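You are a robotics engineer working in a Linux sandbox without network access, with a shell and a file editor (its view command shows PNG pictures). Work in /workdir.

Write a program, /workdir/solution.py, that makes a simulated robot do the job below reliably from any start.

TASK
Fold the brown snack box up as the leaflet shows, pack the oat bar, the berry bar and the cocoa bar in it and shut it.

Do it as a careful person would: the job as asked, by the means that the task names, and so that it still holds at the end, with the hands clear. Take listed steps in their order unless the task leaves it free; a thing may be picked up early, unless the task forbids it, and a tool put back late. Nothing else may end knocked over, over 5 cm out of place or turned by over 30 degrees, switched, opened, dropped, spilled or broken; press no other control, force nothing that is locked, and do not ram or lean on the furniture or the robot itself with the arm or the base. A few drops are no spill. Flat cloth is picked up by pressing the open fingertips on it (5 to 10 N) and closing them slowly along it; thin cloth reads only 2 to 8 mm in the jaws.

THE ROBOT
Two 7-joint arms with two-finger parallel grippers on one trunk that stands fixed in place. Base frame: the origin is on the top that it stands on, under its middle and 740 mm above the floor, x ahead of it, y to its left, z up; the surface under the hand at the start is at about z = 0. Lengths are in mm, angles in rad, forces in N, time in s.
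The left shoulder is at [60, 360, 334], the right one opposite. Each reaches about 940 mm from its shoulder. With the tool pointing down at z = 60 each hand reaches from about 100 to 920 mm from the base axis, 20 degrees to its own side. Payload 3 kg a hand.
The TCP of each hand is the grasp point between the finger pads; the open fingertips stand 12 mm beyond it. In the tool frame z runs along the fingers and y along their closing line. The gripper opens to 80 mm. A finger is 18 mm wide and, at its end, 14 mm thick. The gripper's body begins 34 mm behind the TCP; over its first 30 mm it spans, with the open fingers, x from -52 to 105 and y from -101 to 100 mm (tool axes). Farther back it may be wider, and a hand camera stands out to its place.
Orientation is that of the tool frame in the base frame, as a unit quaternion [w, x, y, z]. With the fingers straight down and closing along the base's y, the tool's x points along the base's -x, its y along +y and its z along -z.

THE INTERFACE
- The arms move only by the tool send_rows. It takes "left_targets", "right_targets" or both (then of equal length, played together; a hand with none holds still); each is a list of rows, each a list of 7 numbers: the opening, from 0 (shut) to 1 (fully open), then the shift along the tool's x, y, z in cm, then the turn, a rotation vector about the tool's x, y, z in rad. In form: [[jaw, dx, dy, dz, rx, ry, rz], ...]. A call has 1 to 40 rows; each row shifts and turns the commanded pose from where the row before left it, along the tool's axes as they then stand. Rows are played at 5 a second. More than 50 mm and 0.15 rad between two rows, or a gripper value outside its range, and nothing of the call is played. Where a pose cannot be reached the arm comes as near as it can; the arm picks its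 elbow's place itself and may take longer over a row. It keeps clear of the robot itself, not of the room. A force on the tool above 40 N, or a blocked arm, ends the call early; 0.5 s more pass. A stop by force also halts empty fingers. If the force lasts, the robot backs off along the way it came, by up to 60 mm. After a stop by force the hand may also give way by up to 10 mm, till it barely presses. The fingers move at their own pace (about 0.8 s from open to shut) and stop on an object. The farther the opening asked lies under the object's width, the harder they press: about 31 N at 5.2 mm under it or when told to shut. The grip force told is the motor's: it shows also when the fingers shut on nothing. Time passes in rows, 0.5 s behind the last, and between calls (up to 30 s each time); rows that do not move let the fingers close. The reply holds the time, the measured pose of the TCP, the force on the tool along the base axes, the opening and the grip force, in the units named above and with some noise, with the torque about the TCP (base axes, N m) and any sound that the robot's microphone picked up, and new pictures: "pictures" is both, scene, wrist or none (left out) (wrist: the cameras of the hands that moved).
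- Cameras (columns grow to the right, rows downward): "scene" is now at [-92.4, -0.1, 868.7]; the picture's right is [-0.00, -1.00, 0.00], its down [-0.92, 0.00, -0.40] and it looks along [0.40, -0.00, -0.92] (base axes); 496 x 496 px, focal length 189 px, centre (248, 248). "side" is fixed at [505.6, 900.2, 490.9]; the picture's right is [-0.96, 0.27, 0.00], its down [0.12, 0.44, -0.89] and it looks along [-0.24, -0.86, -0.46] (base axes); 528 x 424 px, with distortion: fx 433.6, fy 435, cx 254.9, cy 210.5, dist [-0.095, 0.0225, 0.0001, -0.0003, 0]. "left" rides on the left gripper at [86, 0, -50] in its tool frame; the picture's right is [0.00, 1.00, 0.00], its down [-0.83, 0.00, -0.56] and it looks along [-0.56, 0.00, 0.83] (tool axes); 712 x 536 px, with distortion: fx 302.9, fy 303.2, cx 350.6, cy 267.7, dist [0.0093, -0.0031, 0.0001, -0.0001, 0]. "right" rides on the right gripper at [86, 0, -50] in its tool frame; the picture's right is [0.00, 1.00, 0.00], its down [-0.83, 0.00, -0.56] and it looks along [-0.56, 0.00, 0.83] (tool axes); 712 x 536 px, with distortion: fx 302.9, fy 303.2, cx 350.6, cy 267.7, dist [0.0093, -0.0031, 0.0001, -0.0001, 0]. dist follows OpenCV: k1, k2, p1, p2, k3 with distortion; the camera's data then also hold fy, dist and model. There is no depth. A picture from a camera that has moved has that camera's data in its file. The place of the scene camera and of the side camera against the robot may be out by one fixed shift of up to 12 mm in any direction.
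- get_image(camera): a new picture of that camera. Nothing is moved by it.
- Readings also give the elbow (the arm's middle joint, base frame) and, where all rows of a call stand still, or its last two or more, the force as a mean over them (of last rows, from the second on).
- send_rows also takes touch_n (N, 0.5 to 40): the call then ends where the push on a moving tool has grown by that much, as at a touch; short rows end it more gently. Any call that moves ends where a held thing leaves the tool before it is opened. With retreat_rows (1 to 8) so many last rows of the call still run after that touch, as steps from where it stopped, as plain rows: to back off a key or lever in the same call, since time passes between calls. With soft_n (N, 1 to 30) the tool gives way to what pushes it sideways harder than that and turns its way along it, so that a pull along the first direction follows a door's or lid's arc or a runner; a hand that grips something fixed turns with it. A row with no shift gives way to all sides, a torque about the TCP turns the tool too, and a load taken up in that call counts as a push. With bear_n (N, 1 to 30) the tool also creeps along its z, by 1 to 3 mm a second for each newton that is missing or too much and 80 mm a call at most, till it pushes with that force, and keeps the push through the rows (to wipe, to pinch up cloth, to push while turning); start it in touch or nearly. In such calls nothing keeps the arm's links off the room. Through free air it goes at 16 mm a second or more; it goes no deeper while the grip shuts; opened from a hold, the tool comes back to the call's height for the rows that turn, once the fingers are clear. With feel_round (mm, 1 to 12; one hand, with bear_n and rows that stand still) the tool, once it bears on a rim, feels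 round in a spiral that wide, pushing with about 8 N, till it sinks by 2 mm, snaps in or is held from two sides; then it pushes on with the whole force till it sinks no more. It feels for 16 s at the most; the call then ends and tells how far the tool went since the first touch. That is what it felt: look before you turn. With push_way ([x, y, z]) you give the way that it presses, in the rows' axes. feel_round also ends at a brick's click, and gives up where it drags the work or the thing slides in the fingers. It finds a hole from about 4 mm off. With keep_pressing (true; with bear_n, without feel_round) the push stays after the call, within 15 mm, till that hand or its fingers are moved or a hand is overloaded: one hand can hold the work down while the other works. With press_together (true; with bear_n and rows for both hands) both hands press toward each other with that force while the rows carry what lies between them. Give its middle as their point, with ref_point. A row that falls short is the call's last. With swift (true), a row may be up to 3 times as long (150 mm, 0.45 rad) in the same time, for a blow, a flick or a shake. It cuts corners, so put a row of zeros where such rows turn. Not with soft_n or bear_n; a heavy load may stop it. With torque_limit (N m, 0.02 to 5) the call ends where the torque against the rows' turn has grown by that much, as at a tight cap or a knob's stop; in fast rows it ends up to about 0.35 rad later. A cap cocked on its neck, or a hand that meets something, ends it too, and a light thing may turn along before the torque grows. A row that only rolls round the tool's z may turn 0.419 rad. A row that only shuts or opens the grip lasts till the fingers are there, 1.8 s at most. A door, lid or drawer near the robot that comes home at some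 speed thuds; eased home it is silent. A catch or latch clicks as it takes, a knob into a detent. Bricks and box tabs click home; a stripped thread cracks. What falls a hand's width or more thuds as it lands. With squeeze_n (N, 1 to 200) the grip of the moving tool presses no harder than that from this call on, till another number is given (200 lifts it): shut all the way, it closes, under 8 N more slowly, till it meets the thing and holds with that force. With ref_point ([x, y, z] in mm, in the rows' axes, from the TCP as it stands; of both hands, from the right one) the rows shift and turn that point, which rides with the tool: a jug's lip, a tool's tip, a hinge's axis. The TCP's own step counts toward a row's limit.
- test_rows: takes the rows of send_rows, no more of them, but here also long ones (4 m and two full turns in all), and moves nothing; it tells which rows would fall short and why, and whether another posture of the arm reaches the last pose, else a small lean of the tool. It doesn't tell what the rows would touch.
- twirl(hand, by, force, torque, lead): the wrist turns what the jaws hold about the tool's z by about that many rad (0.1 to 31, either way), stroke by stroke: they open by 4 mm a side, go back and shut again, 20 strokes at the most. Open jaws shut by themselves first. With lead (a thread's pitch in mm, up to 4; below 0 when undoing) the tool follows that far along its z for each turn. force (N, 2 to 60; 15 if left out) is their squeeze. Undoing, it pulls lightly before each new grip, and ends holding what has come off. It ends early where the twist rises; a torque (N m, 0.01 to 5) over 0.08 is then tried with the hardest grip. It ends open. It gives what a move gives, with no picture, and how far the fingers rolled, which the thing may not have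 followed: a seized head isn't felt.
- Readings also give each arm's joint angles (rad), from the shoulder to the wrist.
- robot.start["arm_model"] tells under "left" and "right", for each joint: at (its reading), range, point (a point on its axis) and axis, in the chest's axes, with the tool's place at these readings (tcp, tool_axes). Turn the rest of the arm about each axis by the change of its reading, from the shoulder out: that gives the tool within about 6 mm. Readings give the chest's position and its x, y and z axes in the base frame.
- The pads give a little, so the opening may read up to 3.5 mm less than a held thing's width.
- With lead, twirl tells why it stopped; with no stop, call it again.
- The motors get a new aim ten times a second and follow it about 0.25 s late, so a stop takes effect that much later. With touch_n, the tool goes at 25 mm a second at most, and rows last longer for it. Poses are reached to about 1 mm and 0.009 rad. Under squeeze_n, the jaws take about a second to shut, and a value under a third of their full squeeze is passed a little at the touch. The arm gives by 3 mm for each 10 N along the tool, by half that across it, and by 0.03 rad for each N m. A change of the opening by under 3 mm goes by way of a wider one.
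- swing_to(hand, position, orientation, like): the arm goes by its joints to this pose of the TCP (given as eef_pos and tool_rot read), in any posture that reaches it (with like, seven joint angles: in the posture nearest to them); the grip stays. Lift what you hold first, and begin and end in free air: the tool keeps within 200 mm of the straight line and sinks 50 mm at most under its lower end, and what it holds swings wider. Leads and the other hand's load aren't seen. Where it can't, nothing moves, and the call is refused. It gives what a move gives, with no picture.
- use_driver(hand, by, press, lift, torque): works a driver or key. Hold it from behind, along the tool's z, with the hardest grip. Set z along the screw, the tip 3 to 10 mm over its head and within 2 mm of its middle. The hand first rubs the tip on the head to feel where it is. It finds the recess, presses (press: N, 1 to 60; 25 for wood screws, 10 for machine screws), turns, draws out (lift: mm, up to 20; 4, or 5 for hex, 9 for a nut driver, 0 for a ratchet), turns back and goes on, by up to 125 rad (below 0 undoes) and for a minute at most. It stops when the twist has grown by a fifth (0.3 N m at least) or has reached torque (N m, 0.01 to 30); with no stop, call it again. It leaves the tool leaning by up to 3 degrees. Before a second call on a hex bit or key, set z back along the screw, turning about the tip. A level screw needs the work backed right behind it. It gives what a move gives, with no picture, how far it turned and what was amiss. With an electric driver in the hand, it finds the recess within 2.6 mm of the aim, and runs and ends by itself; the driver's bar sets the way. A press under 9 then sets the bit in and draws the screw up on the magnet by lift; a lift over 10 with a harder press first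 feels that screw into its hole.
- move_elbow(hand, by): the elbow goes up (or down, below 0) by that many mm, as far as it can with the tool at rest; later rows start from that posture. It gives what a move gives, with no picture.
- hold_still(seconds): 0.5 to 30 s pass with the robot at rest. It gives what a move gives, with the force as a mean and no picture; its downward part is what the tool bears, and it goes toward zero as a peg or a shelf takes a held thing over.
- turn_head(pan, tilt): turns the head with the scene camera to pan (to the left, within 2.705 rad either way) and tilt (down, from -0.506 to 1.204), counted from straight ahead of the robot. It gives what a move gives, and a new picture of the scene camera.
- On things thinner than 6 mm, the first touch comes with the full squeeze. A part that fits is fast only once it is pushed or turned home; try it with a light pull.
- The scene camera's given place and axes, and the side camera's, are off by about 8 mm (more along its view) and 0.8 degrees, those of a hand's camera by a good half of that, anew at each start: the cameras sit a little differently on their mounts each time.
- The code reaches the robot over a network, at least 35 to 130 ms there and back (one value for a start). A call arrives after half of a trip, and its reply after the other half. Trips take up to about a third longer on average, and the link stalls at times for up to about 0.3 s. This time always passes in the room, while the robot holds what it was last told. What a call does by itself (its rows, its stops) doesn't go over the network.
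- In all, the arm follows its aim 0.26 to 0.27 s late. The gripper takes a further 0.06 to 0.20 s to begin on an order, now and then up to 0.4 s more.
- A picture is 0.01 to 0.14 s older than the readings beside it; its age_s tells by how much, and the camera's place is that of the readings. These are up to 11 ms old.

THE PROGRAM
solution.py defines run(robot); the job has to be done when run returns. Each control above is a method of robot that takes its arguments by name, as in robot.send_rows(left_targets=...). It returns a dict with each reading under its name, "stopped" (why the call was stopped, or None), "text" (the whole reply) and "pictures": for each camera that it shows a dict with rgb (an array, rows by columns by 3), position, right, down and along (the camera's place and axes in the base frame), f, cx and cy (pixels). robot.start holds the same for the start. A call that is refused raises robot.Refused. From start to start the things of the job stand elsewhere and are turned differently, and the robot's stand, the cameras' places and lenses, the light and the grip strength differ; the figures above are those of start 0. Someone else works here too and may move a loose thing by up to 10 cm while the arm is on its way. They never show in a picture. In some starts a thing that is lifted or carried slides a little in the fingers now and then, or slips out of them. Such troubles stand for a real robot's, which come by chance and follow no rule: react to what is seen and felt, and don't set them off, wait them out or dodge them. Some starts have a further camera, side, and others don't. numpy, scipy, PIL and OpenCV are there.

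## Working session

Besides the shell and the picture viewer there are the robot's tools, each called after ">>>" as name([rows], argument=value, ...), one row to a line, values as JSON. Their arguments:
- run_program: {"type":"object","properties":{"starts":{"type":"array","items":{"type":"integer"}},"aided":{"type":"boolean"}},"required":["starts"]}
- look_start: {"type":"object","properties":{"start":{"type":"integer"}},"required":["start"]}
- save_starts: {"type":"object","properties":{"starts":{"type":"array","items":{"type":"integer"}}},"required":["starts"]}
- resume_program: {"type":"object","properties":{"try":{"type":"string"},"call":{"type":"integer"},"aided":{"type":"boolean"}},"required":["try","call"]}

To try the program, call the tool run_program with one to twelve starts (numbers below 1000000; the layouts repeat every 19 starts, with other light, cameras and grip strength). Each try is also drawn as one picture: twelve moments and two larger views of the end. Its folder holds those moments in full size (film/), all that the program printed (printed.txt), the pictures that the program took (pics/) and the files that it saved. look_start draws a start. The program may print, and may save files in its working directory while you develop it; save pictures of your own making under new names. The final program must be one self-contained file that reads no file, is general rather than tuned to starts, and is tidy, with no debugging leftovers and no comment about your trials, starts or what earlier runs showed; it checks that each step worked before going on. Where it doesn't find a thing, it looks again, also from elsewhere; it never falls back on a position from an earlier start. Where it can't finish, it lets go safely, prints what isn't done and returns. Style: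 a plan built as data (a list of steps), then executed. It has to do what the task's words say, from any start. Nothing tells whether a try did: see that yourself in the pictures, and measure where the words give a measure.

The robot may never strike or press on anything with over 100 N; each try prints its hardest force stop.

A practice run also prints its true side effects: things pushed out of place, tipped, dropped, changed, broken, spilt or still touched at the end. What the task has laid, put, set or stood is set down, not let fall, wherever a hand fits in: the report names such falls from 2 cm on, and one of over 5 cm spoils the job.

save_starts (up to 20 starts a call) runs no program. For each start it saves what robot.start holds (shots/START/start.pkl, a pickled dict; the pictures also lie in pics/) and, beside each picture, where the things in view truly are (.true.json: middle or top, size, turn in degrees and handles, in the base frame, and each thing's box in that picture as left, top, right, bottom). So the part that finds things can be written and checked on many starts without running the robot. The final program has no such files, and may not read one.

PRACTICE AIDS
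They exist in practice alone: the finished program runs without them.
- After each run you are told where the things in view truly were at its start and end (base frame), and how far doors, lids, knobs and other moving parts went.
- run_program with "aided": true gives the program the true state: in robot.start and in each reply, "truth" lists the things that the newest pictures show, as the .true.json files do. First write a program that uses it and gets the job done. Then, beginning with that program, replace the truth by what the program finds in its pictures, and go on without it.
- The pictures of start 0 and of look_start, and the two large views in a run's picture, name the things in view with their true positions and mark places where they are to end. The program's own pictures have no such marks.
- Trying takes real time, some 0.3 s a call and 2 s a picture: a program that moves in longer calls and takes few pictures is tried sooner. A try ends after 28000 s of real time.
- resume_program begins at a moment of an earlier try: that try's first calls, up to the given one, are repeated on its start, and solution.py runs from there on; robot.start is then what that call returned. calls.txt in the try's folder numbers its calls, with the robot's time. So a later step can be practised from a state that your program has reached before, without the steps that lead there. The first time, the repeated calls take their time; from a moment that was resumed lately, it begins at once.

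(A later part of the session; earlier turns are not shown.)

```bash
cd /workdir && cat eyes.py
```

```text
# ---------------------------------------------------------------- seeing

class Shape:
    """A flat convex piece with a thickness; points along its rim and the planes that bound it."""

    def __init__(self, outline, thickness, spacing=6):
        corners = np.c_[outline, np.zeros(len(outline))]
        sides = np.roll(corners, -1, 0) - corners
        counts = np.round(norm(sides) / spacing).astype(int)
        outward = np.cross(sides, Z) / norm(sides)[:, None]
        self.rim = np.vstack([corner + side * (np.arange(n)[:, None] + 0.5) / max(n, 1)
                              for corner, side, n in zip(corners, sides, counts)])
        self.outward, self.thickness = np.repeat(outward, counts, 0), thickness
        self.normals, self.levels = np.vstack([outward, Z, -Z]), np.r_[(outward * corners).sum(1), thickness, 0]


def rectangle(size):
    return symmetric([(size[0] / 2, -size[1] / 2), (size[0] / 2, size[1] / 2)])


PANEL_SHAPES = {name: Shape(panel[3], CARD) for name, panel in PANELS.items()}
SHEET = Shape(rectangle((303, 422)), 2, 10)
BAR_BODY, BAR_ENDS = Shape(rectangle((96, 34)), 16, 4), Shape(rectangle((119, 35)), 1, 4)
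BATTERY_SHAPE = Shape(rectangle(BATTERY), BATTERY[2])
# Colours as log(red/green), log(blue/green) and a seventh of log(brightness), less the same for the table.
COLOURS = {'table': vec(0, 0, 0), 'card': vec(0.26, -0.35, 0.02), 'wood': vec(0.4, -0.72, 0.02),
           'pale': vec(0.1, -0.13, 0.07), 'glare': vec(0.02, -0.02, 0.13),
           'oat': vec(0.35, -1.05, 0.02), 'berry': vec(0.6, 0.4, 0), 'cocoa': vec(0.38, -0.24, -0.05)}
GROUNDS = {'card': ['table', 'wood'], 'pale': ['table'], 'oat': ['table'], 'berry': ['table', 'card', 'cocoa'],
           'cocoa': ['table', 'card', 'berry']}
Edges = namedtuple('Edges', 'piece local across distance weight free shift contrast')


def box_pieces(box):
    return [(PANEL_SHAPES[name], R, t) for name, (R, t) in box.placements().items()]


def sheet_pieces(xy, yaw):
    R = rot(Z, yaw)
    return [(SHEET, R @ rot(Y, -60.6), np.r_[xy, 0] + R @ vec(-19.5, 0, 132))]


def thing_pieces(name, place, on_edge=False):
    R, middle = rot(Z, place.yaw) @ rot(X, 90 * on_edge), vec(*place[:3]) + Z * SIZES[name][2 - on_edge] / 2
    shapes = [BATTERY_SHAPE] if name == 'battery' else [BAR_BODY, BAR_ENDS]
    return [(shape, R, middle - R[:, 2] * shape.thickness / 2) for shape in shapes]


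def grid(*axes):
    return np.stack(np.meshgrid(*axes, indexing='ij'), -1).astype(float)


def kind_of(name):
    return 'pale' if name == 'battery' else name


def first_hit(pieces, origin, rays):
    """How far each ray gets before it meets a piece."""
    normals = np.vstack([shape.normals @ R.T for shape, R, _ in pieces])
    levels = np.hstack([shape.levels + shape.normals @ ((t - origin) @ R) for shape, R, t in pieces])
    starts = np.cumsum([0] + [len(shape.levels) for shape, _, _ in pieces[:-1]])
    slopes = np.float32(normals @ rays.T) + np.float32(1e-12)
    depths = np.float32(levels)[:, None] / slopes
    enter = np.maximum.reduceat(np.where(slopes < 0, depths, 0), starts)
    leave = np.minimum.reduceat(np.where(slopes > 0, depths, np.inf), starts)
    return np.where(enter < leave, enter, np.inf).min(0)


class View:
    """One picture, with the place of its camera and the parts of the robot that were in its way."""

    def __init__(self, eyes, camera, picture, robot):
        self.eyes, self.camera, self.picture = eyes, camera, picture
        logs = np.log(cv2.GaussianBlur(np.float32(picture['rgb']), (0, 0), 0.7) + 4)
        self.shade = logs.mean(2)
        self.colour = np.dstack([logs[..., ::2] - logs[..., 1:2], self.shade / 7])
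        self.focal, self.centre = vec(picture['f'], picture.get('fy', picture['f'])), vec(picture['cx'], picture['cy'])
        self.bend = picture.get('dist', (0, 0))[:2]
        origin, axes = self.pose()
        height, width = self.shade.shape
        rays = (np.dstack(np.meshgrid(np.arange(4, width + 4, 8), np.arange(4, height + 4, 8))) - self.centre) / self.focal
        rays = np.dstack([rays / self.distortion(rays), np.ones(rays.shape[:2])])
        centres, radii = (robot[:, :3] - origin) @ axes, robot[:, 3]
        along = rays @ centres.T / norm(rays)[..., None]
        met = (along > 0) & (norm(centres) ** 2 - along ** 2 < radii ** 2) & (norm(centres) > radii + 5)
        self.robot = np.float32(np.where(met, along - radii, 1e4).min(2))
        self.colour -= eyes.table_colour(self)
        self.kinds = np.argmin([norm(self.colour - np.float32(colour)) for colour in COLOURS.values()], 0).astype(np.uint8)
        self.signals = {}

    def pose(self):
        offset = self.eyes.offsets[self.camera]
        axes = np.array([self.picture[name] for name in ('right', 'down', 'along')]).T
        return self.picture['position'] + axes @ offset[:3], axes @ cv2.Rodrigues(np.radians(offset[3:]))[0]

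    def distortion(self, flat):
        square = np.minimum(flat[..., :1] ** 2 + flat[..., 1:] ** 2, 3)
        return 1 + square * (self.bend[0] + square * self.bend[1])

    def project(self, points):
        """Pixels of the points, and whether they are in plain sight."""
        origin, axes = self.pose()
        local = (points - origin) @ axes
        flat = local[..., :2] / np.maximum(local[..., 2:], 1)
        pixels = np.float32(flat * self.distortion(flat) * self.focal + self.centre)
        inside = (local[..., 2] > 15) & (pixels > 3).all(-1) & (pixels < vec(*self.shade.shape[::-1]) - 4).all(-1)
        cells = np.where(inside[..., None], pixels / 8, 0).astype(int)
        return pixels, inside & (self.robot[cells[..., 1], cells[..., 0]] > norm(local))

    def sample(self, image, points, screens=()):
        """What the image holds at the points, and whether they are in sight past these pieces."""
        pixels, seen = self.project(points)
        if screens and seen.any():
            rays = points[seen] - self.pose()[0]
            seen[seen] = first_hit(screens, self.pose()[0], rays) > 1
        pixels = np.where(seen[..., None], pixels + 0.5, 0).astype(int)
        return image[pixels[..., 1], pixels[..., 0]], seen

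    def signal(self, kind):
        """A picture that reads 1 on things of this kind and about 0 on what they lie on."""
        if kind not in self.signals:
            ways = [(COLOURS[ground], (COLOURS[kind] - COLOURS[ground]) * (1, 1, kind != 'card')) for ground in GROUNDS[kind]]
            parts = np.min([(self.colour - start) @ way / (way @ way) for start, way in ways], 0)
            self.signals[kind] = np.float32(np.clip(parts, -0.1, 1.2))
        return self.signals[kind]

    def edges(self, pieces, signal, reach):
        """The rim points in sight, and for each the strongest edge within that many mm across it."""
        origin, _ = self.pose()
        piece = np.hstack([np.full(len(shape.rim), k) for k, (shape, _, _) in enumerate(pieces)])
        local, outward = (np.vstack([getattr(shape, part) for shape, _, _ in pieces]) for part in ('rim', 'outward'))
        R, t, thickness = (np.array(part)[piece] for part in zip(*[(R, t, shape.thickness) for shape, R, t in pieces]))
        outward = (R @ outward[..., None])[..., 0]
        rays = rims = (R @ local[..., None])[..., 0] + t - origin
        across = np.cross(np.cross(R[:, :, 2], outward), rays)
        upper = (across * outward).sum(1) * (across * R[:, :, 2]).sum(1) > 0
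        local, rays = local + (thickness * upper)[:, None] * Z, rays + (thickness * upper)[:, None] * R[:, :, 2]
        across = np.cross(np.cross(R[:, :, 2], outward), rays)
        distance = norm(rays)
        weight = norm(across) / distance
        across /= np.maximum(norm(across), 1e-6)[:, None]
        across *= np.sign((across * (outward + R[:, :, 2] * (2 * upper[:, None] - 1))).sum(1))[:, None]
        # A cut edge that is in sight but not lit from above is dark: only half of it shows the card's colour.
        dark = ((outward * rays).sum(1) < 0) & (outward[:, 2] < 0.5) & (thickness == CARD)
        inset = dark * CARD / 2 * np.abs((across * R[:, :, 2]).sum(1))
        (pixels, seen), grain = self.project(origin + rays), distance / self.focal[0]
        piece, local, rays, across, distance, weight, pixels, grain, inset = (
            part[seen] for part in (piece, local, rays, across, distance, weight, pixels, grain, inset))
        beyond = np.min([first_hit(pieces, origin, (rays + across * out[:, None]) / distance[:, None])
                         for out in (0.5 + 0.5 * grain, 1.5 + 2.5 * grain)], 0)
        # An edge in front of more card tells nothing where a crease lies right behind it.
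        keep, backed = beyond > distance + 6, np.isfinite(beyond)
        backed &= keep
        keep[backed] = distances(rays[backed] * (beyond / distance)[backed, None], rims).min(1) > 7
        piece, local, rays, across, distance, weight, pixels, grain, inset, free = (
            part[keep] for part in (piece, local, rays, across, distance, weight, pixels, grain, inset, np.isinf(beyond)))
        if not keep.any():
            return Edges(piece, local, across, distance, weight, free, distance, distance)
        per_mm = self.project(origin + rays + across)[0] - pixels
        shifts = np.maximum(reach, 1.5 * grain)[:, None] * np.linspace(-1, 1, 21)
        half = np.maximum(np.maximum(1.7 * grain, 0.8), reach / 10)[:, None]
        spots = [np.float32(pixels[:, None] + (shifts + s * half - inset[:, None])[..., None] * per_mm[:, None]) for s in (-1, 1)]
        colour, shade = (np.subtract(*[cv2.remap(image, at, None, cv2.INTER_LINEAR, borderMode=cv2.BORDER_REPLICATE) for at in spots])
                         for image in (self.signal(signal), self.shade))
        contrast = np.where(free[:, None], colour / 0.5, np.abs(shade) / 0.25)
        best = np.argmax(contrast * (1 - 0.25 * np.linspace(-1, 1, 21) ** 2), 1)
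        rows = np.arange(len(best))
        return Edges(piece, local, across, distance, weight * np.where(free, 1, 0.4), free, shifts[rows, best],
                     np.clip(contrast[rows, best], 0, 1))


def adjust(views, model, spread, signal, reaches, trust=None):
    """Least squares on the edges: the changes of the model's figures. The cameras give a little too."""
    eyes, count, cameras = views[0].eyes, len(spread), list(MOUNTING)
    spread = np.r_[spread, eyes.slack * np.ravel(list(MOUNTING.values()))]
    change, eyes.offsets = np.zeros(len(spread)), dict(eyes.mounts)
    for reach in reaches:
        pieces = [model(change[:count] + 0.1 * step) for step in np.eye(count + 1, count, -1)]
        R, t = (np.array([[piece[i] for piece in variant] for variant in pieces]) for i in (1, 2))
        A, b = np.diag(spread ** -2.0), -change / spread ** 2
        for view in views:
            found = view.edges(pieces[0], signal, reach)
            points = (R[:, found.piece] @ found.local[..., None])[..., 0] + t[:, found.piece]
            (origin, axes), k = view.pose(), count + 6 * cameras.index(view.camera)
            J = np.zeros((len(found.piece), len(spread)))
            J[:, :count] = ((points[1:] - points[0]) * found.across).sum(2).T / 0.1
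            J[:, k:k + 6] = -np.c_[found.across @ axes, np.radians(np.cross(points[0] - origin, found.across) @ axes)]
            noise = np.hypot(0.7, 0.7 * found.distance / view.focal[0])
            weight = (0.3 * found.weight * np.clip(2 * found.contrast - 0.5, 0, 1) / noise ** 2
                      / (1 + (found.shift / np.maximum(0.4 * reach, noise)) ** 2))
            weight *= 1 if trust is None else trust[found.piece]
            A, b = A + J.T @ (weight[:, None] * J), b + J.T @ (weight * found.shift)
        change += np.linalg.solve(A, b)
        eyes.offsets = {camera: eyes.mounts[camera] + by for camera, by in zip(cameras, change[count:].reshape(-1, 6))}
    return change[:count]


def agreement(views, pieces, signal, reach=2):
    """For each piece, how much of its rim is in sight and how much of that lies on an edge."""
    found = [view.edges(pieces, signal, reach) for view in views]
    return [sum(np.bincount(e.piece, e.weight * e.contrast ** power, len(pieces)) for e in found) for power in (0, 1)]


def coverage(views, places, points, worth, screens=()):
    """For each place (x, y, yaw) of a thing, what the kinds of colour at these points of it are worth."""
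    worth, score = np.float32([worth.get(kind, 0) for kind in COLOURS]), 0
    flat = places[:, :1] + 1j * places[:, 1:2] + np.exp(1j * np.radians(places[:, 2:])) * (points[:, 0] + 1j * points[:, 1])
    for view in views:
        kinds, seen = view.sample(view.kinds, np.dstack([flat.real, flat.imag, np.broadcast_to(points[:, 2], flat.shape)]), screens)
        score = score + (seen * worth[kinds]).sum(1)
    return score


def peaks(places, scores, count):
    """The best places that differ from each other."""
    for _ in range(count):
        best = places[np.argmax(scores)]
        yield best
        scores = np.where(norm((places - best) * (1, 1, 2)) < 50, -np.inf, scores)


def family(names):
    """Which panels are these or hang on them."""
    found = set(names)
    for name, panel in PANELS.items():
        if panel[0] in found:
            found.add(name)
    return np.array([name in found for name in PANELS])


def settle(views, box, reaches, trust=None, loose=(), bend=True, within=12):
    """Fits the box's place, and the creases that are folded, to the edges nearby."""
    names = [name for name, (R, _) in box.placements().items() if bend and name != 'floor' and (R[2, 2] < 0.999 or name in loose)]

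    def changed(by):
        return box.moved(box.xy + by[:2], box.yaw + by[2]).folded({name: box.angles[name] + d for name, d in zip(names, by[3:])})

    spread = [within, within, within / 3] + [5 if name in loose else 2 if abs(box.angles[name]) > 5 else 1 for name in names]
    return changed(adjust(views, lambda by: box_pieces(changed(by)), spread, 'card', reaches, trust))


def partly(box, angles, part):
    return box.folded({name: box.angles[name] + part * (angle - box.angles[name]) for name, angle in angles.items()})


def best_fold(views, boxes):
    def score(box):
        length, matched = agreement(views, box_pieces(box), 'card', 3.5)
        return (matched - 0.55 * length).sum() - 0.02 * sum(abs(box.angles[name] - boxes[0].angles[name]) for name in PANELS)

    return max(boxes, key=score)


def swept(views, box, name, child=None):
    """Tries all angles for one crease; a child crease takes up the change."""
    angles = np.arange(-55 if 'ear' in name else -5, 125, 2 if name in ('back', 'lid') else 4 if name == 'front' else 6)
    folds = [{name: angle, **({child: box.angles[child] + box.angles[name] - angle} if child else {})} for angle in angles]
    return best_fold(views, [box] + [box.folded(fold) for fold in folds if -6 < fold.get(child, 0) < 125])


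MOUNTING = {'left': (5, 5, 6, 0.5, 0.5, 0.5), 'right': (5, 5, 6, 0.5, 0.5, 0.5), 'scene': (8, 8, 12, 0.9, 0.9, 0.9)}
LINKAGE = np.array([(0, s * y, z, r) for s in (1, -1) for y, z, r in ((8, 3, 14), (10, -10, 14), (16, -22, 13), (20, -32, 14))], float)
INSIDE = grid(np.linspace(-0.45, 0.45, 9), (-0.35, 0.35), [0.6]).reshape(-1, 3)       # of a thing, as parts of its size
TABLE_WIDTH = 1220
TABLE_SPOTS = grid(range(100, 590, 15), range(-600, 500, 15), [0]).reshape(-1, 3)


class Eyes:
    def __init__(self, arms):
        self.arms, self.table, self.table_end = arms, {}, None
        self.mounts, self.slack = dict.fromkeys(MOUNTING, np.zeros(6)), 1
        self.offsets = dict(self.mounts)

    def view(self, camera, picture):
        robot = [MAST + (0, 0, 0, 6)]
        for hand in OTHER:
            (p, R), fingers = self.arms.pose(hand), LINKAGE.copy()
            fingers[:, 1] += np.sign(fingers[:, 1]) * self.arms.width(hand) / 2
            robot += [np.c_[self.arms.body(hand), RADIUS + 8][LINK < (HAND if hand == camera else FINGER)],
                      np.c_[p + fingers[:, :3] @ R.T, fingers[:, 3]]]
            if hand == self.arms.room.carrier:
                robot += [np.r_[p + R @ vec(x, 0, 10), 24] for x in range(-54, 55, 18)]
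        return View(self, camera, picture, np.vstack(robot))

    def take(self, *cameras):
        return [self.view(camera, self.arms.robot.get_image(camera=camera)['pictures'][camera]) for camera in cameras]

    def table_colour(self, view):
        """The commonest of the bluish colours that this camera's first picture shows where the table is."""
        if view.camera not in self.table:
            colours, seen = view.sample(view.colour, TABLE_SPOTS)
            colours = colours[seen]
            alike = norm(colours[:, None] - colours[::5]) < 0.05
            bluish = colours[::5, 1] - colours[::5, 0] > np.percentile(colours[:, 1] - colours[:, 0], 75) - 0.1
            self.table[view.camera] = np.median(colours[alike[:, np.argmax(alike.sum(0) * bluish)]], 0)
        return self.table[view.camera]

    def screens(self):
        room = self.arms.room
        return sheet_pieces(*room.easel) + box_pieces(room.box)

    def find_table(self, views):
        """The table's right end: its two ends are long straight steps in brightness or colour."""
        ys = np.arange(-950, -400, 4)
        steps = np.zeros(len(ys))
        for view, (side, end) in product(views, ((-1, 0), (1, TABLE_WIDTH))):
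            points = grid(range(120, 590, 20), ys + end, [0])[:, :, 0]
            (inner, seen), (outer, also) = (view.sample(view.colour, points + side * out * Y, self.screens()) for out in (-6, 6))
            step = norm((outer - inner) * (1, 1, 7)) if side > 0 else 7 * (outer - inner)[..., 2] * (norm(outer) < 0.09)
            steps += (np.tanh(step / 0.2) * seen * also * (norm(inner) < 0.06)).sum(0)
        return ys[steps.argmax()] if steps.max() > 10 else None

    def on_table(self, points):
        return np.abs(points[..., 1] - self.table_end - TABLE_WIDTH / 2) < TABLE_WIDTH / 2 - 10

    def bare(self, views, points):
        """Which of these points are seen to be bare table, lit or in shadow."""
        found = [view.sample(view.colour, points, self.screens()) for view in views]
        return self.on_table(points) & np.any([seen & (norm(colour * (1, 1, 0.6)) < 0.09) for colour, seen in found], 0)

    def find_leaflet(self, views):
        self.offsets = dict(self.mounts)
        _, R, t = sheet_pieces((0, 0), 0)[0]
        inside = (SHEET.rim - 11 * SHEET.outward)[::2] @ R.T + t
        outside = (SHEET.rim + 14 * SHEET.outward)[::3] @ R.T + t
        places = grid(range(250, 640, 12), range(-420, 360, 12), range(-25, 26, 5)).reshape(-1, 3)
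        scene = [view for view in views if view.camera == 'scene']
        scores = (coverage(scene, places, inside, {'pale': 1, 'table': -1, 'card': -0.5})
                  + coverage(scene, places, outside[outside[:, 2] < 40], {'table': 1}))
        (x, y, yaw), found = places[np.argmax(scores)], []
        for reaches in ((20, 14, 9, 6, 4), (45, 35, 28, 20, 14, 9, 6, 4)):
            by = adjust(views, lambda by: sheet_pieces((x + by[0], y + by[1]), yaw + by[2]), (20, 20, 5), 'pale', reaches)
            place = vec(x, y) + by[:2], yaw + by[2]
            length, matched = np.sum(agreement(views, sheet_pieces(*place), 'pale', 4), 1)
            found.append((matched / max(length, 80), place))
        share, place = max(found, key=lambda pair: pair[0])
        return place if share > 0.5 else None

    def find_thing(self, views, name):
        """Where a bar or the battery lies."""
        kind, (length, width, height), screens = kind_of(name), SIZES[name], self.screens()
        spots = grid(range(-20, 600, 8), self.table_end + np.arange(10, TABLE_WIDTH, 8), [0]).reshape(-1, 3)
        dense = coverage(views, spots, grid((-9, 9), (-9, 9), [0.7 * height]).reshape(-1, 3), {kind: 1}, screens)
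        spots = spots[np.argsort(-dense)[:np.clip((dense > 1).sum(), 1, 250)]]
        places = np.array([(x, y, yaw) for x, y, _ in spots for yaw in range(0, 180, 12)])
        outside = np.vstack([grid(np.linspace(-0.4, 0.4, 4) * length, (-width / 2 - 16, width / 2 + 16), [height / 2]),
                             grid((-length / 2 - 14, length / 2 + 14), (-8, 8), [height / 2])]).reshape(-1, 3)
        scores = (coverage(views, places, INSIDE * SIZES[name], {kind: 1, 'table': -1}, screens)
                  + coverage(views, places, outside, {kind: -1}, screens))
        return self.fit_thing(views, name, peaks(places, scores, 2))

    def fit_thing(self, views, name, guesses, rim=75):
        """The thing's exact place near one of the guesses (x, y, yaw), if so much of its rim is seen there."""
        kind, found = kind_of(name), []
        for (x, y, yaw), on_edge in product(guesses, (False, True)):
            z = CARD * (block_gap(vec(x, y, 0)[None], 0, self.arms.room.box.blocks()) < 2)
            by = adjust(views, lambda by: thing_pieces(name, Place(x + by[0], y + by[1], z, yaw + by[2]), on_edge),
                        (15, 15, 15), kind, (16, 12, 9, 6, 4, 3, 2))
            place = Place(x + by[0], y + by[1], z, yaw + by[2])
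            sights = [np.sum(agreement([view], thing_pieces(name, place, on_edge), kind, 2.5), 1) for view in views]
            shares = [matched / max(length, rim) for length, matched in sights]
            coloured = coverage(views, vec(x, y, yaw)[None] + by, INSIDE * SIZES[name], {kind: 1}, self.screens())[0] / len(INSIDE)
            if max(shares) > 0.55 and coloured > 0.35:
                found.append((sum(shares) + coloured - 0.15 * on_edge, place))
        return max(found)[1] if found else None

    def spot_box(self, views, box, expected=None):
        """Roughly where the box lies, wherever that may be."""
        self.offsets = dict(self.mounts)
        turn = 88 if abs(box.angles['lid']) < 45 and not expected else 40
        places = grid(range(0, 520, 14), range(-420, 460, 14), box.yaw + np.arange(-turn, turn + 1, 8)).reshape(-1, 3)
        found, worth = [], {'card': 1, 'table': -1.5, 'pale': -1.5, 'glare': -1, 'wood': -1}
        for guess in [partly(box, expected, part) for part in (0, 0.35, 0.7, 1)] if expected else [box]:
            inside = np.vstack([(shape.rim - 9 * shape.outward)[2::8] @ R.T + t for shape, R, t in box_pieces(guess.moved((0, 0), 0))])
            likely = places[np.argsort(-coverage(views, places, inside[::8], worth))[:3000]]
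            for x, y, yaw in peaks(likely, coverage(views, likely, inside, worth), 3):
                near = settle(views, guess.moved((x, y), yaw), (25, 18, 12), bend=False)
                length, matched = agreement(views, box_pieces(near), 'card', 6)
                found.append(((matched - 0.3 * length).sum(), near))
        near = max(found, key=lambda pair: pair[0])[1]
        return box.moved(near.xy, near.yaw)

    def find_box(self, views, box, panels=(), expected=None):
        return self.fit_box(views, self.spot_box(views, box, expected), panels, expected, thorough=True)

    def calibrate(self, views, box):
        """Fits the cameras' mounts to their pictures of the flat blank; returns the blank if they then agree."""
        box = self.spot_box([view for view in views if view.camera != 'scene'], box)
        by = adjust(views, lambda by: box_pieces(box.moved(box.xy + by[:2], box.yaw + by[2])), (20, 20, 5), 'card',
                    (36, 28, 22, 16, 12, 8, 5, 3, 2, 2))
        box = box.moved(box.xy + by[:2], box.yaw + by[2])
        for camera in MOUNTING:
            length, matched = agreement([view for view in views if view.camera == camera], box_pieces(box), 'card')
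            if np.sum(matched) < max(60, 0.8 * np.sum(length)):
                return None
        self.mounts, self.slack = dict(self.offsets), 0.2
        return box

    def fit_box(self, views, box, panels=(), expected=None, least=0.85, thorough=False):
        """The box close to where it is thought to be, with those creases measured anew; None if it is not there."""
        if not views:
            return None
        close = [view for view in views if view.camera != 'scene'] or views
        trust = family(['back' if box.angles['floor'] else 'floor'])
        before, box, fits = box, box.folded(expected or {}), []
        for reaches, within, bonus in (((14, 9, 5, 3), 12, 1), ((4, 3), 1.5, 1.04)):
            fit = settle(views, box, reaches, trust & ~family(panels), within=within)
            fits.append((bonus * agreement(views, box_pieces(fit), 'card')[1] @ (trust & ~family(panels)), within, fit, self.offsets))
        _, within, box, self.offsets = max(fits)
        if expected and len(expected) > 1:
            box = best_fold(close, [partly(before, expected, part).moved(box.xy, box.yaw) for part in np.linspace(1, 0, 40)])
        sweeps = [(name,) for name in panels] + [(PANELS[name][0], name) for name in panels if PANELS[name][0] in panels]
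        for names in sweeps + sweeps[:len(panels)] * (len(panels) > 1):
            box = swept(close, box, *names)
        for _ in range(2):
            box = settle(views, box, (6, 4, 2.5), trust, panels, within=within / 2)
            length, matched = agreement(close, box_pieces(box), 'card')
            astray = [name for name, seen, good in zip(PANELS, length * trust, matched) if seen > 3 and good < 0.5 * seen]
            astray = [name for name in ['back'] * ('lid' in astray) + astray if 'ear' in name or (thorough and name != 'floor')]
            if not astray:
                break
            for name in astray:
                box = swept(close, box, name)
        self.debug = (length @ trust, matched @ trust, length @ family(panels), matched @ family(panels), astray)
        return box if matched @ trust > max(10, least * length @ trust) else None
```

```bash
cd /workdir && tail -40 solution.py; for r in 71 57 29 32 34; do echo "=== $r"; grep -n "@@\|TROUBLE\|== STEP 1[234]" runs/109_start$r/log.txt | sed -E 's/side\+=[0-9]+ side-=[0-9]+ //; s/ +/ /g' | cut -c1-170 | tail -22; done
```

```text
    def c(s,step):
        global REC; k=(PLAN+TIDYING).index(step); REC=open(f'looks{k:02d}.pkl','ab'); STATE['step']=f"{k} {step.action.__name__}{''.join(' '+str(a) for a in step.arguments[:1])}"
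        pickle.dump({'box':plain(s.box),'true':plain(TRUTH.box),'easel':s.room.easel,'home':s.leaflet_home,'wall':s.room.wall,'things':TRUTH.things,'bars':{n:tuple(p) for n,p in s.places.items()},'offsets':(s.eyes.mounts,s.eyes.slack,s.eyes.table,s.eyes.table_end),'clicks':s.arms.clicks,'n':STATE['n'],'clock':STATE['clock']},open(f'state{k}.pkl','wb'))
        log('== STEP',STATE['step'],f'real {time.time()-T0:.0f} cpu {time.process_time():.0f}'); return carry_out(s,step)
    Job.carry_out=c
def dev_run(robot,eyes=None,first=0,last=99,state=None):
    global Eyes
    Eyes=recorded(eyes or TrueEyes); watch(); loud=Loud(robot); job=loud.job=Job(loud)
    if state:
        s=pickle.load(open(state,'rb')); job.room.box=Box(**s['box']); TRUTH.box=Box(**s['true']); job.room.easel=s['easel']; job.leaflet_home=s['home']; STATE['n']=s['n']; job.room.wall=s['wall']; TRUTH.things=s['things']
        for n,p in s['bars'].items(): job.note(n,Place(*p))
        e=job.eyes; e.mounts,e.slack,e.table,e.table_end=s['offsets']; e.offsets=dict(e.mounts); job.arms.clicks=s['clicks']
    for k,step in enumerate(PLAN+TIDYING):
        if first<=k<=last:
            reason=job.carry_out(step)
            if reason: print('FAILED',k,step.words,reason); break
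    log('== END'); print('end',STATE['n'],round(STATE['clock']),'s; real',round(time.time()-T0),'cpu',round(time.process_time()),short(job.box))
    return job
def trace(*words):
    mv=Arms.move
    def move(s,hand,*p,**k):
        r=mv(s,hand,*p,**k)
        if any(w in STATE['step'] for w in words) and p and hand not in s.engaged and (s.engaged or 'shut' in STATE['step']): s.robot.get_image(camera=hand); log('        ',short(TRUTH.box))
        return r
    Arms.move=move
ABORT={'left':None}
_move=Arms.move
def move(s,hand,*p,**k):
    on='roll_over' in STATE['step'] and OTHER[hand] in s.engaged and hand not in s.engaged and s.force(OTHER[hand])[2]>-5
    if on and ABORT['left'] is None: ABORT['left']=int(s.room.box.xy[0]*1000)%5
    if on and (k.get('still') in (2,4) or k.get('squeeze_n')==6) and ABORT['left']>=0:
        ABORT['left']-=1
        if ABORT['left']<0: s.grip(hand,0.45,may_stop=True); raise Trouble('forced abort at w=%.0f'%s.width(hand))
    if on and len(p)==8:
        for part in (p[:1],p[1:2],p[2:4],p[4:5],p[5:]):
            r=_move(s,hand,*part,**k); s.robot.get_image(camera=OTHER[hand]); log('@@',short(TRUTH.box))
        return r
    return _move(s,hand,*p,**k)
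Arms.move=move
def run(robot): dev_run(robot, Eyes)
=== 71
442: 424 705.4 @@ (282.8,-60.5,0.1) fe+=105 fe-=87 be+=86 be-=84 front=86 top=88 inner=17
444: 425 706.6 !! TROUBLE the left hand was stopped: stopped in row 3 (left hand): the force on the tool passed its limit at 56 N (the readings are from after the stop); 
464: 445 737.5 @@ (283.2,-61.2,-0.0) fe+=90 fe-=87 be+=85 be-=84 front=68 top=61 inner=7
466: 447 739.3 @@ (283.2,-61.2,-0.0) fe+=90 fe-=87 be+=85 be-=84 front=59 top=91 inner=11
468: 449 741.0 @@ (283.4,-61.2,-0.2) fe+=107 fe-=87 be+=85 be-=84 front=86 top=79 inner=10
470: 451 743.1 @@ (283.4,-61.2,-0.2) fe+=104 fe-=87 be+=85 be-=84 front=86 top=87 inner=20
472: 452 744.4 !! TROUBLE the left hand was stopped: stopped in row 3 (left hand): the force on the tool passed its limit at 54 N (the readings are from after the stop); 
492: 472 771.3 @@ (283.4,-70.3,-0.3) fe+=90 fe-=87 be+=85 be-=84 front=68 top=58 inner=8
494: 474 773.1 @@ (283.4,-70.3,-0.3) fe+=90 fe-=87 be+=85 be-=84 front=57 top=90 inner=13
496: 476 774.8 @@ (283.4,-70.3,-0.3) fe+=107 fe-=87 be+=85 be-=84 front=84 top=79 inner=12
498: 478 776.4 @@ (283.4,-70.3,-0.3) fe+=105 fe-=87 be+=85 be-=84 front=84 top=89 inner=18
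500: 479 777.6 !! TROUBLE the left hand was stopped: stopped in row 3 (left hand): the force on the tool passed its limit at 50 N (the readings are from after the stop); 
529: 507 815.4 @@ (283.0,-59.6,-0.0) fe+=90 fe-=87 be+=85 be-=84 front=67 top=59 inner=8
531: 509 817.3 @@ (283.0,-59.6,-0.0) fe+=90 fe-=87 be+=85 be-=84 front=56 top=90 inner=13
533: 511 819.1 @@ (282.8,-59.7,0.0) fe+=106 fe-=87 be+=85 be-=84 front=86 top=77 inner=12
535: 513 820.6 @@ (282.8,-59.7,0.0) fe+=105 fe-=87 be+=85 be-=84 front=87 top=88 inner=18
537: 514 821.9 !! TROUBLE the left hand was stopped: stopped in row 3 (left hand): the force on the tool passed its limit at 49 N (the readings are from after the stop); 
556: 533 848.2 @@ (282.6,-65.5,-0.3) fe+=90 fe-=87 be+=85 be-=84 front=69 top=59 inner=8
558: 535 850.0 @@ (282.6,-65.5,-0.3) fe+=90 fe-=87 be+=85 be-=84 front=60 top=89 inner=12
560: 537 851.8 @@ (282.6,-65.5,-0.3) fe+=105 fe-=87 be+=85 be-=84 front=84 top=80 inner=12
562: 539 853.3 @@ (282.6,-65.5,-0.3) fe+=102 fe-=87 be+=85 be-=84 front=82 top=88 inner=21
564: 540 854.5 !! TROUBLE the left hand was stopped: stopped in row 3 (left hand): the force on the tool passed its limit at 54 N (the readings are from after the stop); 
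=== 57
287: 273 488.7 == STEP 12 raise_front real 694 cpu 43
327: 312 545.4 == STEP 13 roll_over real 784 cpu 46
340: 324 566.0 @@ (283.0,-60.0,0.0) fe+=86 fe-=91 be+=86 be-=84 front=71 top=60 inner=4
342: 326 567.8 @@ (283.2,-59.6,-0.1) fe+=86 fe-=91 be+=86 be-=84 front=64 top=85 inner=8
344: 328 569.6 @@ (283.2,-59.6,-0.1) fe+=108 fe-=110 be+=86 be-=84 front=91 top=77 inner=6
346: 330 571.2 @@ (283.2,-59.6,-0.1) fe+=103 fe-=108 be+=86 be-=84 front=88 top=90 inner=11
348: 331 572.4 !! TROUBLE the left hand was stopped: stopped in row 3 (left hand): the force on the tool passed its limit at 55 N (the readings are from after the stop); 
356: 339 581.9 !! TROUBLE there is no room for both hands
361: 342 585.6 !! TROUBLE there is no room for both hands
366: 345 589.9 !! TROUBLE there is no room for both hands
371: 348 593.9 !! TROUBLE there is no room for both hands
381: 355 606.8 !! TROUBLE the box is not where it was
=== 29
432: 413 694.4 @@ (284.3,-58.5,-0.4) fe+=109 fe-=87 be+=85 be-=85 front=87 top=91 inner=11
434: 414 695.6 !! TROUBLE the left hand was stopped: stopped in row 3 (left hand): the force on the tool passed its limit at 49 N (the readings are from after the stop); 
454: 434 726.9 @@ (285.6,-62.9,-1.0) fe+=91 fe-=87 be+=85 be-=85 front=68 top=64 inner=2
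456: 436 729.0 @@ (285.5,-63.0,-0.9) fe+=91 fe-=87 be+=85 be-=85 front=58 top=94 inner=6
458: 438 730.7 @@ (285.5,-63.0,-0.9) fe+=110 fe-=87 be+=85 be-=85 front=87 top=83 inner=5
460: 440 732.9 @@ (285.5,-63.0,-0.9) fe+=108 fe-=87 be+=85 be-=85 front=86 top=92 inner=11
462: 441 734.2 !! TROUBLE the left hand was stopped: stopped in row 3 (left hand): the force on the tool passed its limit at 51 N (the readings are from after the stop); 
493: 471 774.2 @@ (282.0,-60.0,0.0) fe+=91 fe-=87 be+=85 be-=85 front=70 top=60
495: 473 776.2 @@ (281.5,-60.3,-0.4) fe+=91 fe-=87 be+=85 be-=85 front=59 top=94 inner=6
497: 475 778.0 @@ (281.5,-60.3,-0.4) fe+=109 fe-=87 be+=85 be-=85 front=87 top=81 inner=5
499: 477 779.6 @@ (281.5,-60.3,-0.4) fe+=106 fe-=87 be+=85 be-=85 front=86 top=92 inner=10
501: 478 780.8 !! TROUBLE the left hand was stopped: stopped in row 3 (left hand): the force on the tool passed its limit at 53 N (the readings are from after the stop); 
530: 506 822.3 @@ (282.7,-59.7,-0.4) fe+=91 fe-=87 be+=85 be-=85 front=69 top=63 inner=2
532: 508 824.0 @@ (282.7,-59.7,-0.4) fe+=91 fe-=88 be+=85 be-=85 front=59 top=94 inner=6
534: 510 825.9 @@ (282.7,-59.7,-0.4) fe+=112 fe-=109 be+=85 be-=85 front=88 top=82 inner=5
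536: 512 827.6 @@ (282.7,-59.7,-0.4) fe+=110 fe-=106 be+=85 be-=85 front=87 top=91 inner=9
538: 513 828.7 !! TROUBLE the left hand was stopped: stopped in row 2 (left hand): the force on the tool passed its limit at 55 N (the readings are from after the stop); 
558: 532 858.5 @@ (282.6,-63.0,-0.5) fe+=91 fe-=87 be+=85 be-=85 front=69 top=64 inner=2
560: 534 860.3 @@ (282.6,-63.0,-0.5) fe+=92 fe-=87 be+=85 be-=85 front=56 top=97 inner=6
562: 536 862.3 @@ (282.6,-63.2,-0.5) fe+=106 fe-=87 be+=85 be-=85 front=87 top=81 inner=5
564: 538 864.5 @@ (282.6,-63.3,-0.3) fe+=104 fe-=87 be+=85 be-=85 front=86 top=92 inner=12
566: 539 865.7 !! TROUBLE the left hand was stopped: stopped in row 3 (left hand): the force on the tool passed its limit at 52 N (the readings are from after the stop); 
=== 32
371: 357 613.6 @@ (283.2,-59.2,-0.0) fe+=100 fe-=90 be+=85 be-=96 front=88 top=91 inner=17
373: 358 614.9 !! TROUBLE the left hand was stopped: stopped in row 3 (left hand): the force on the tool passed its limit at 49 N (the readings are from after the stop); 
403: 387 654.7 @@ (280.7,-57.6,0.1) fe+=86 fe-=78 be+=84 be-=95 front=70 top=61 inner=7
405: 389 656.7 @@ (280.7,-57.6,0.1) fe+=87 fe-=78 be+=84 be-=95 front=61 top=86 inner=13
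407: 391 658.5 @@ (280.6,-57.7,0.2) fe+=105 fe-=78 be+=84 be-=95 front=86 top=78 inner=12
409: 393 660.2 @@ (280.8,-57.7,0.0) fe+=99 fe-=78 be+=84 be-=95 front=86 top=84 inner=30
411: 394 661.5 !! TROUBLE the left hand was stopped: stopped in row 3 (left hand): the force on the tool passed its limit at 52 N (the readings are from after the stop); 
441: 423 702.2 @@ (283.0,-59.6,-0.0) fe+=86 fe-=78 be+=84 be-=95 front=68 top=62 inner=14
443: 425 704.1 @@ (283.0,-59.6,-0.0) fe+=86 fe-=78 be+=84 be-=95 front=62 top=81 inner=20
445: 427 705.9 @@ (282.9,-59.5,-0.1) fe+=100 fe-=78 be+=84 be-=95 front=85 top=74 inner=18
447: 429 707.5 @@ (283.2,-59.5,-0.1) fe+=89 fe-=78 be+=84 be-=95 front=87 top=94 inner=26
449: 431 710.1 @@ (283.2,-59.5,-0.1) fe+=90 fe-=78 be+=84 be-=95 front=90 top=97 inner=52
451: 432 711.1 !! TROUBLE forced abort at w=36
470: 451 741.8 @@ (283.2,-59.6,-0.1) fe+=86 fe-=80 be+=84 be-=95 front=51 top=58 inner=26
472: 453 743.6 @@ (283.2,-59.6,-0.1) fe+=86 fe-=81 be+=84 be-=95 front=41 top=75 inner=39
474: 454 745.5 !! TROUBLE the left hand was stopped: stopped in row 5 (left hand): the force on the tool passed its limit at 48 N (the readings are from after the stop); 
495: 474 774.0 @@ (283.7,-63.3,-0.3) fe+=86 fe-=82 be+=84 be-=95 front=58 top=58 inner=26
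497: 476 775.8 @@ (283.7,-63.3,-0.3) fe+=86 fe-=83 be+=84 be-=95 front=50 top=74 inner=36
499: 477 777.6 !! TROUBLE the left hand was stopped: stopped in row 5 (left hand): the force on the tool passed its limit at 41 N (the readings are from after the stop); 
521: 498 808.3 @@ (283.8,-67.2,-0.1) fe+=86 fe-=81 be+=84 be-=95 front=55 top=57 inner=27
523: 500 810.3 @@ (283.6,-67.1,-0.2) fe+=87 fe-=82 be+=84 be-=95 front=39 top=78 inner=39
525: 501 812.3 !! TROUBLE the left hand was stopped: stopped in row 5 (left hand): the force on the tool passed its limit at 43 N (the readings are from after the stop); 
=== 34
308: 301 531.9 == STEP 12 raise_front real 715 cpu 45
350: 342 595.2 == STEP 13 roll_over real 805 cpu 48
364: 355 616.7 @@ (283.5,-58.5,-0.3) fe+=92 fe-=87 be+=87 be-=85 front=74 top=54 inner=4
366: 357 618.5 @@ (283.5,-58.5,-0.3) fe+=93 fe-=87 be+=87 be-=85 front=62 top=90 inner=8
368: 359 620.3 @@ (283.5,-58.5,-0.3) fe+=113 fe-=105 be+=87 be-=85 front=89 top=79 inner=6
370: 361 622.1 @@ (283.5,-58.5,-0.3) fe+=111 fe-=100 be+=87 be-=85 front=87 top=91 inner=10
372: 362 623.3 !! TROUBLE the left hand was stopped: stopped in row 3 (left hand): the force on the tool passed its limit at 49 N (the readings are from after the stop); 
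406: 393 667.2 @@ (283.5,-59.3,-0.3) fe+=92 fe-=85 be+=86 be-=85 front=71 top=60 inner=2
408: 395 669.0 @@ (283.5,-59.3,-0.3) fe+=92 fe-=85 be+=86 be-=85 front=61 top=91 inner=6
410: 397 670.8 @@ (283.4,-59.3,-0.3) fe+=113 fe-=85 be+=86 be-=85 front=88 top=82 inner=6
412: 399 672.4 @@ (283.4,-59.2,-0.3) fe+=112 fe-=85 be+=86 be-=85 front=86 top=92 inner=9
414: 400 673.6 !! TROUBLE the left hand was stopped: stopped in row 3 (left hand): the force on the tool passed its limit at 47 N (the readings are from after the stop); 
422: 408 683.5 !! TROUBLE there is no room for both hands
427: 411 687.5 !! TROUBLE there is no room for both hands
432: 414 691.9 !! TROUBLE there is no room for both hands
437: 417 696.2 !! TROUBLE there is no room for both hands
```

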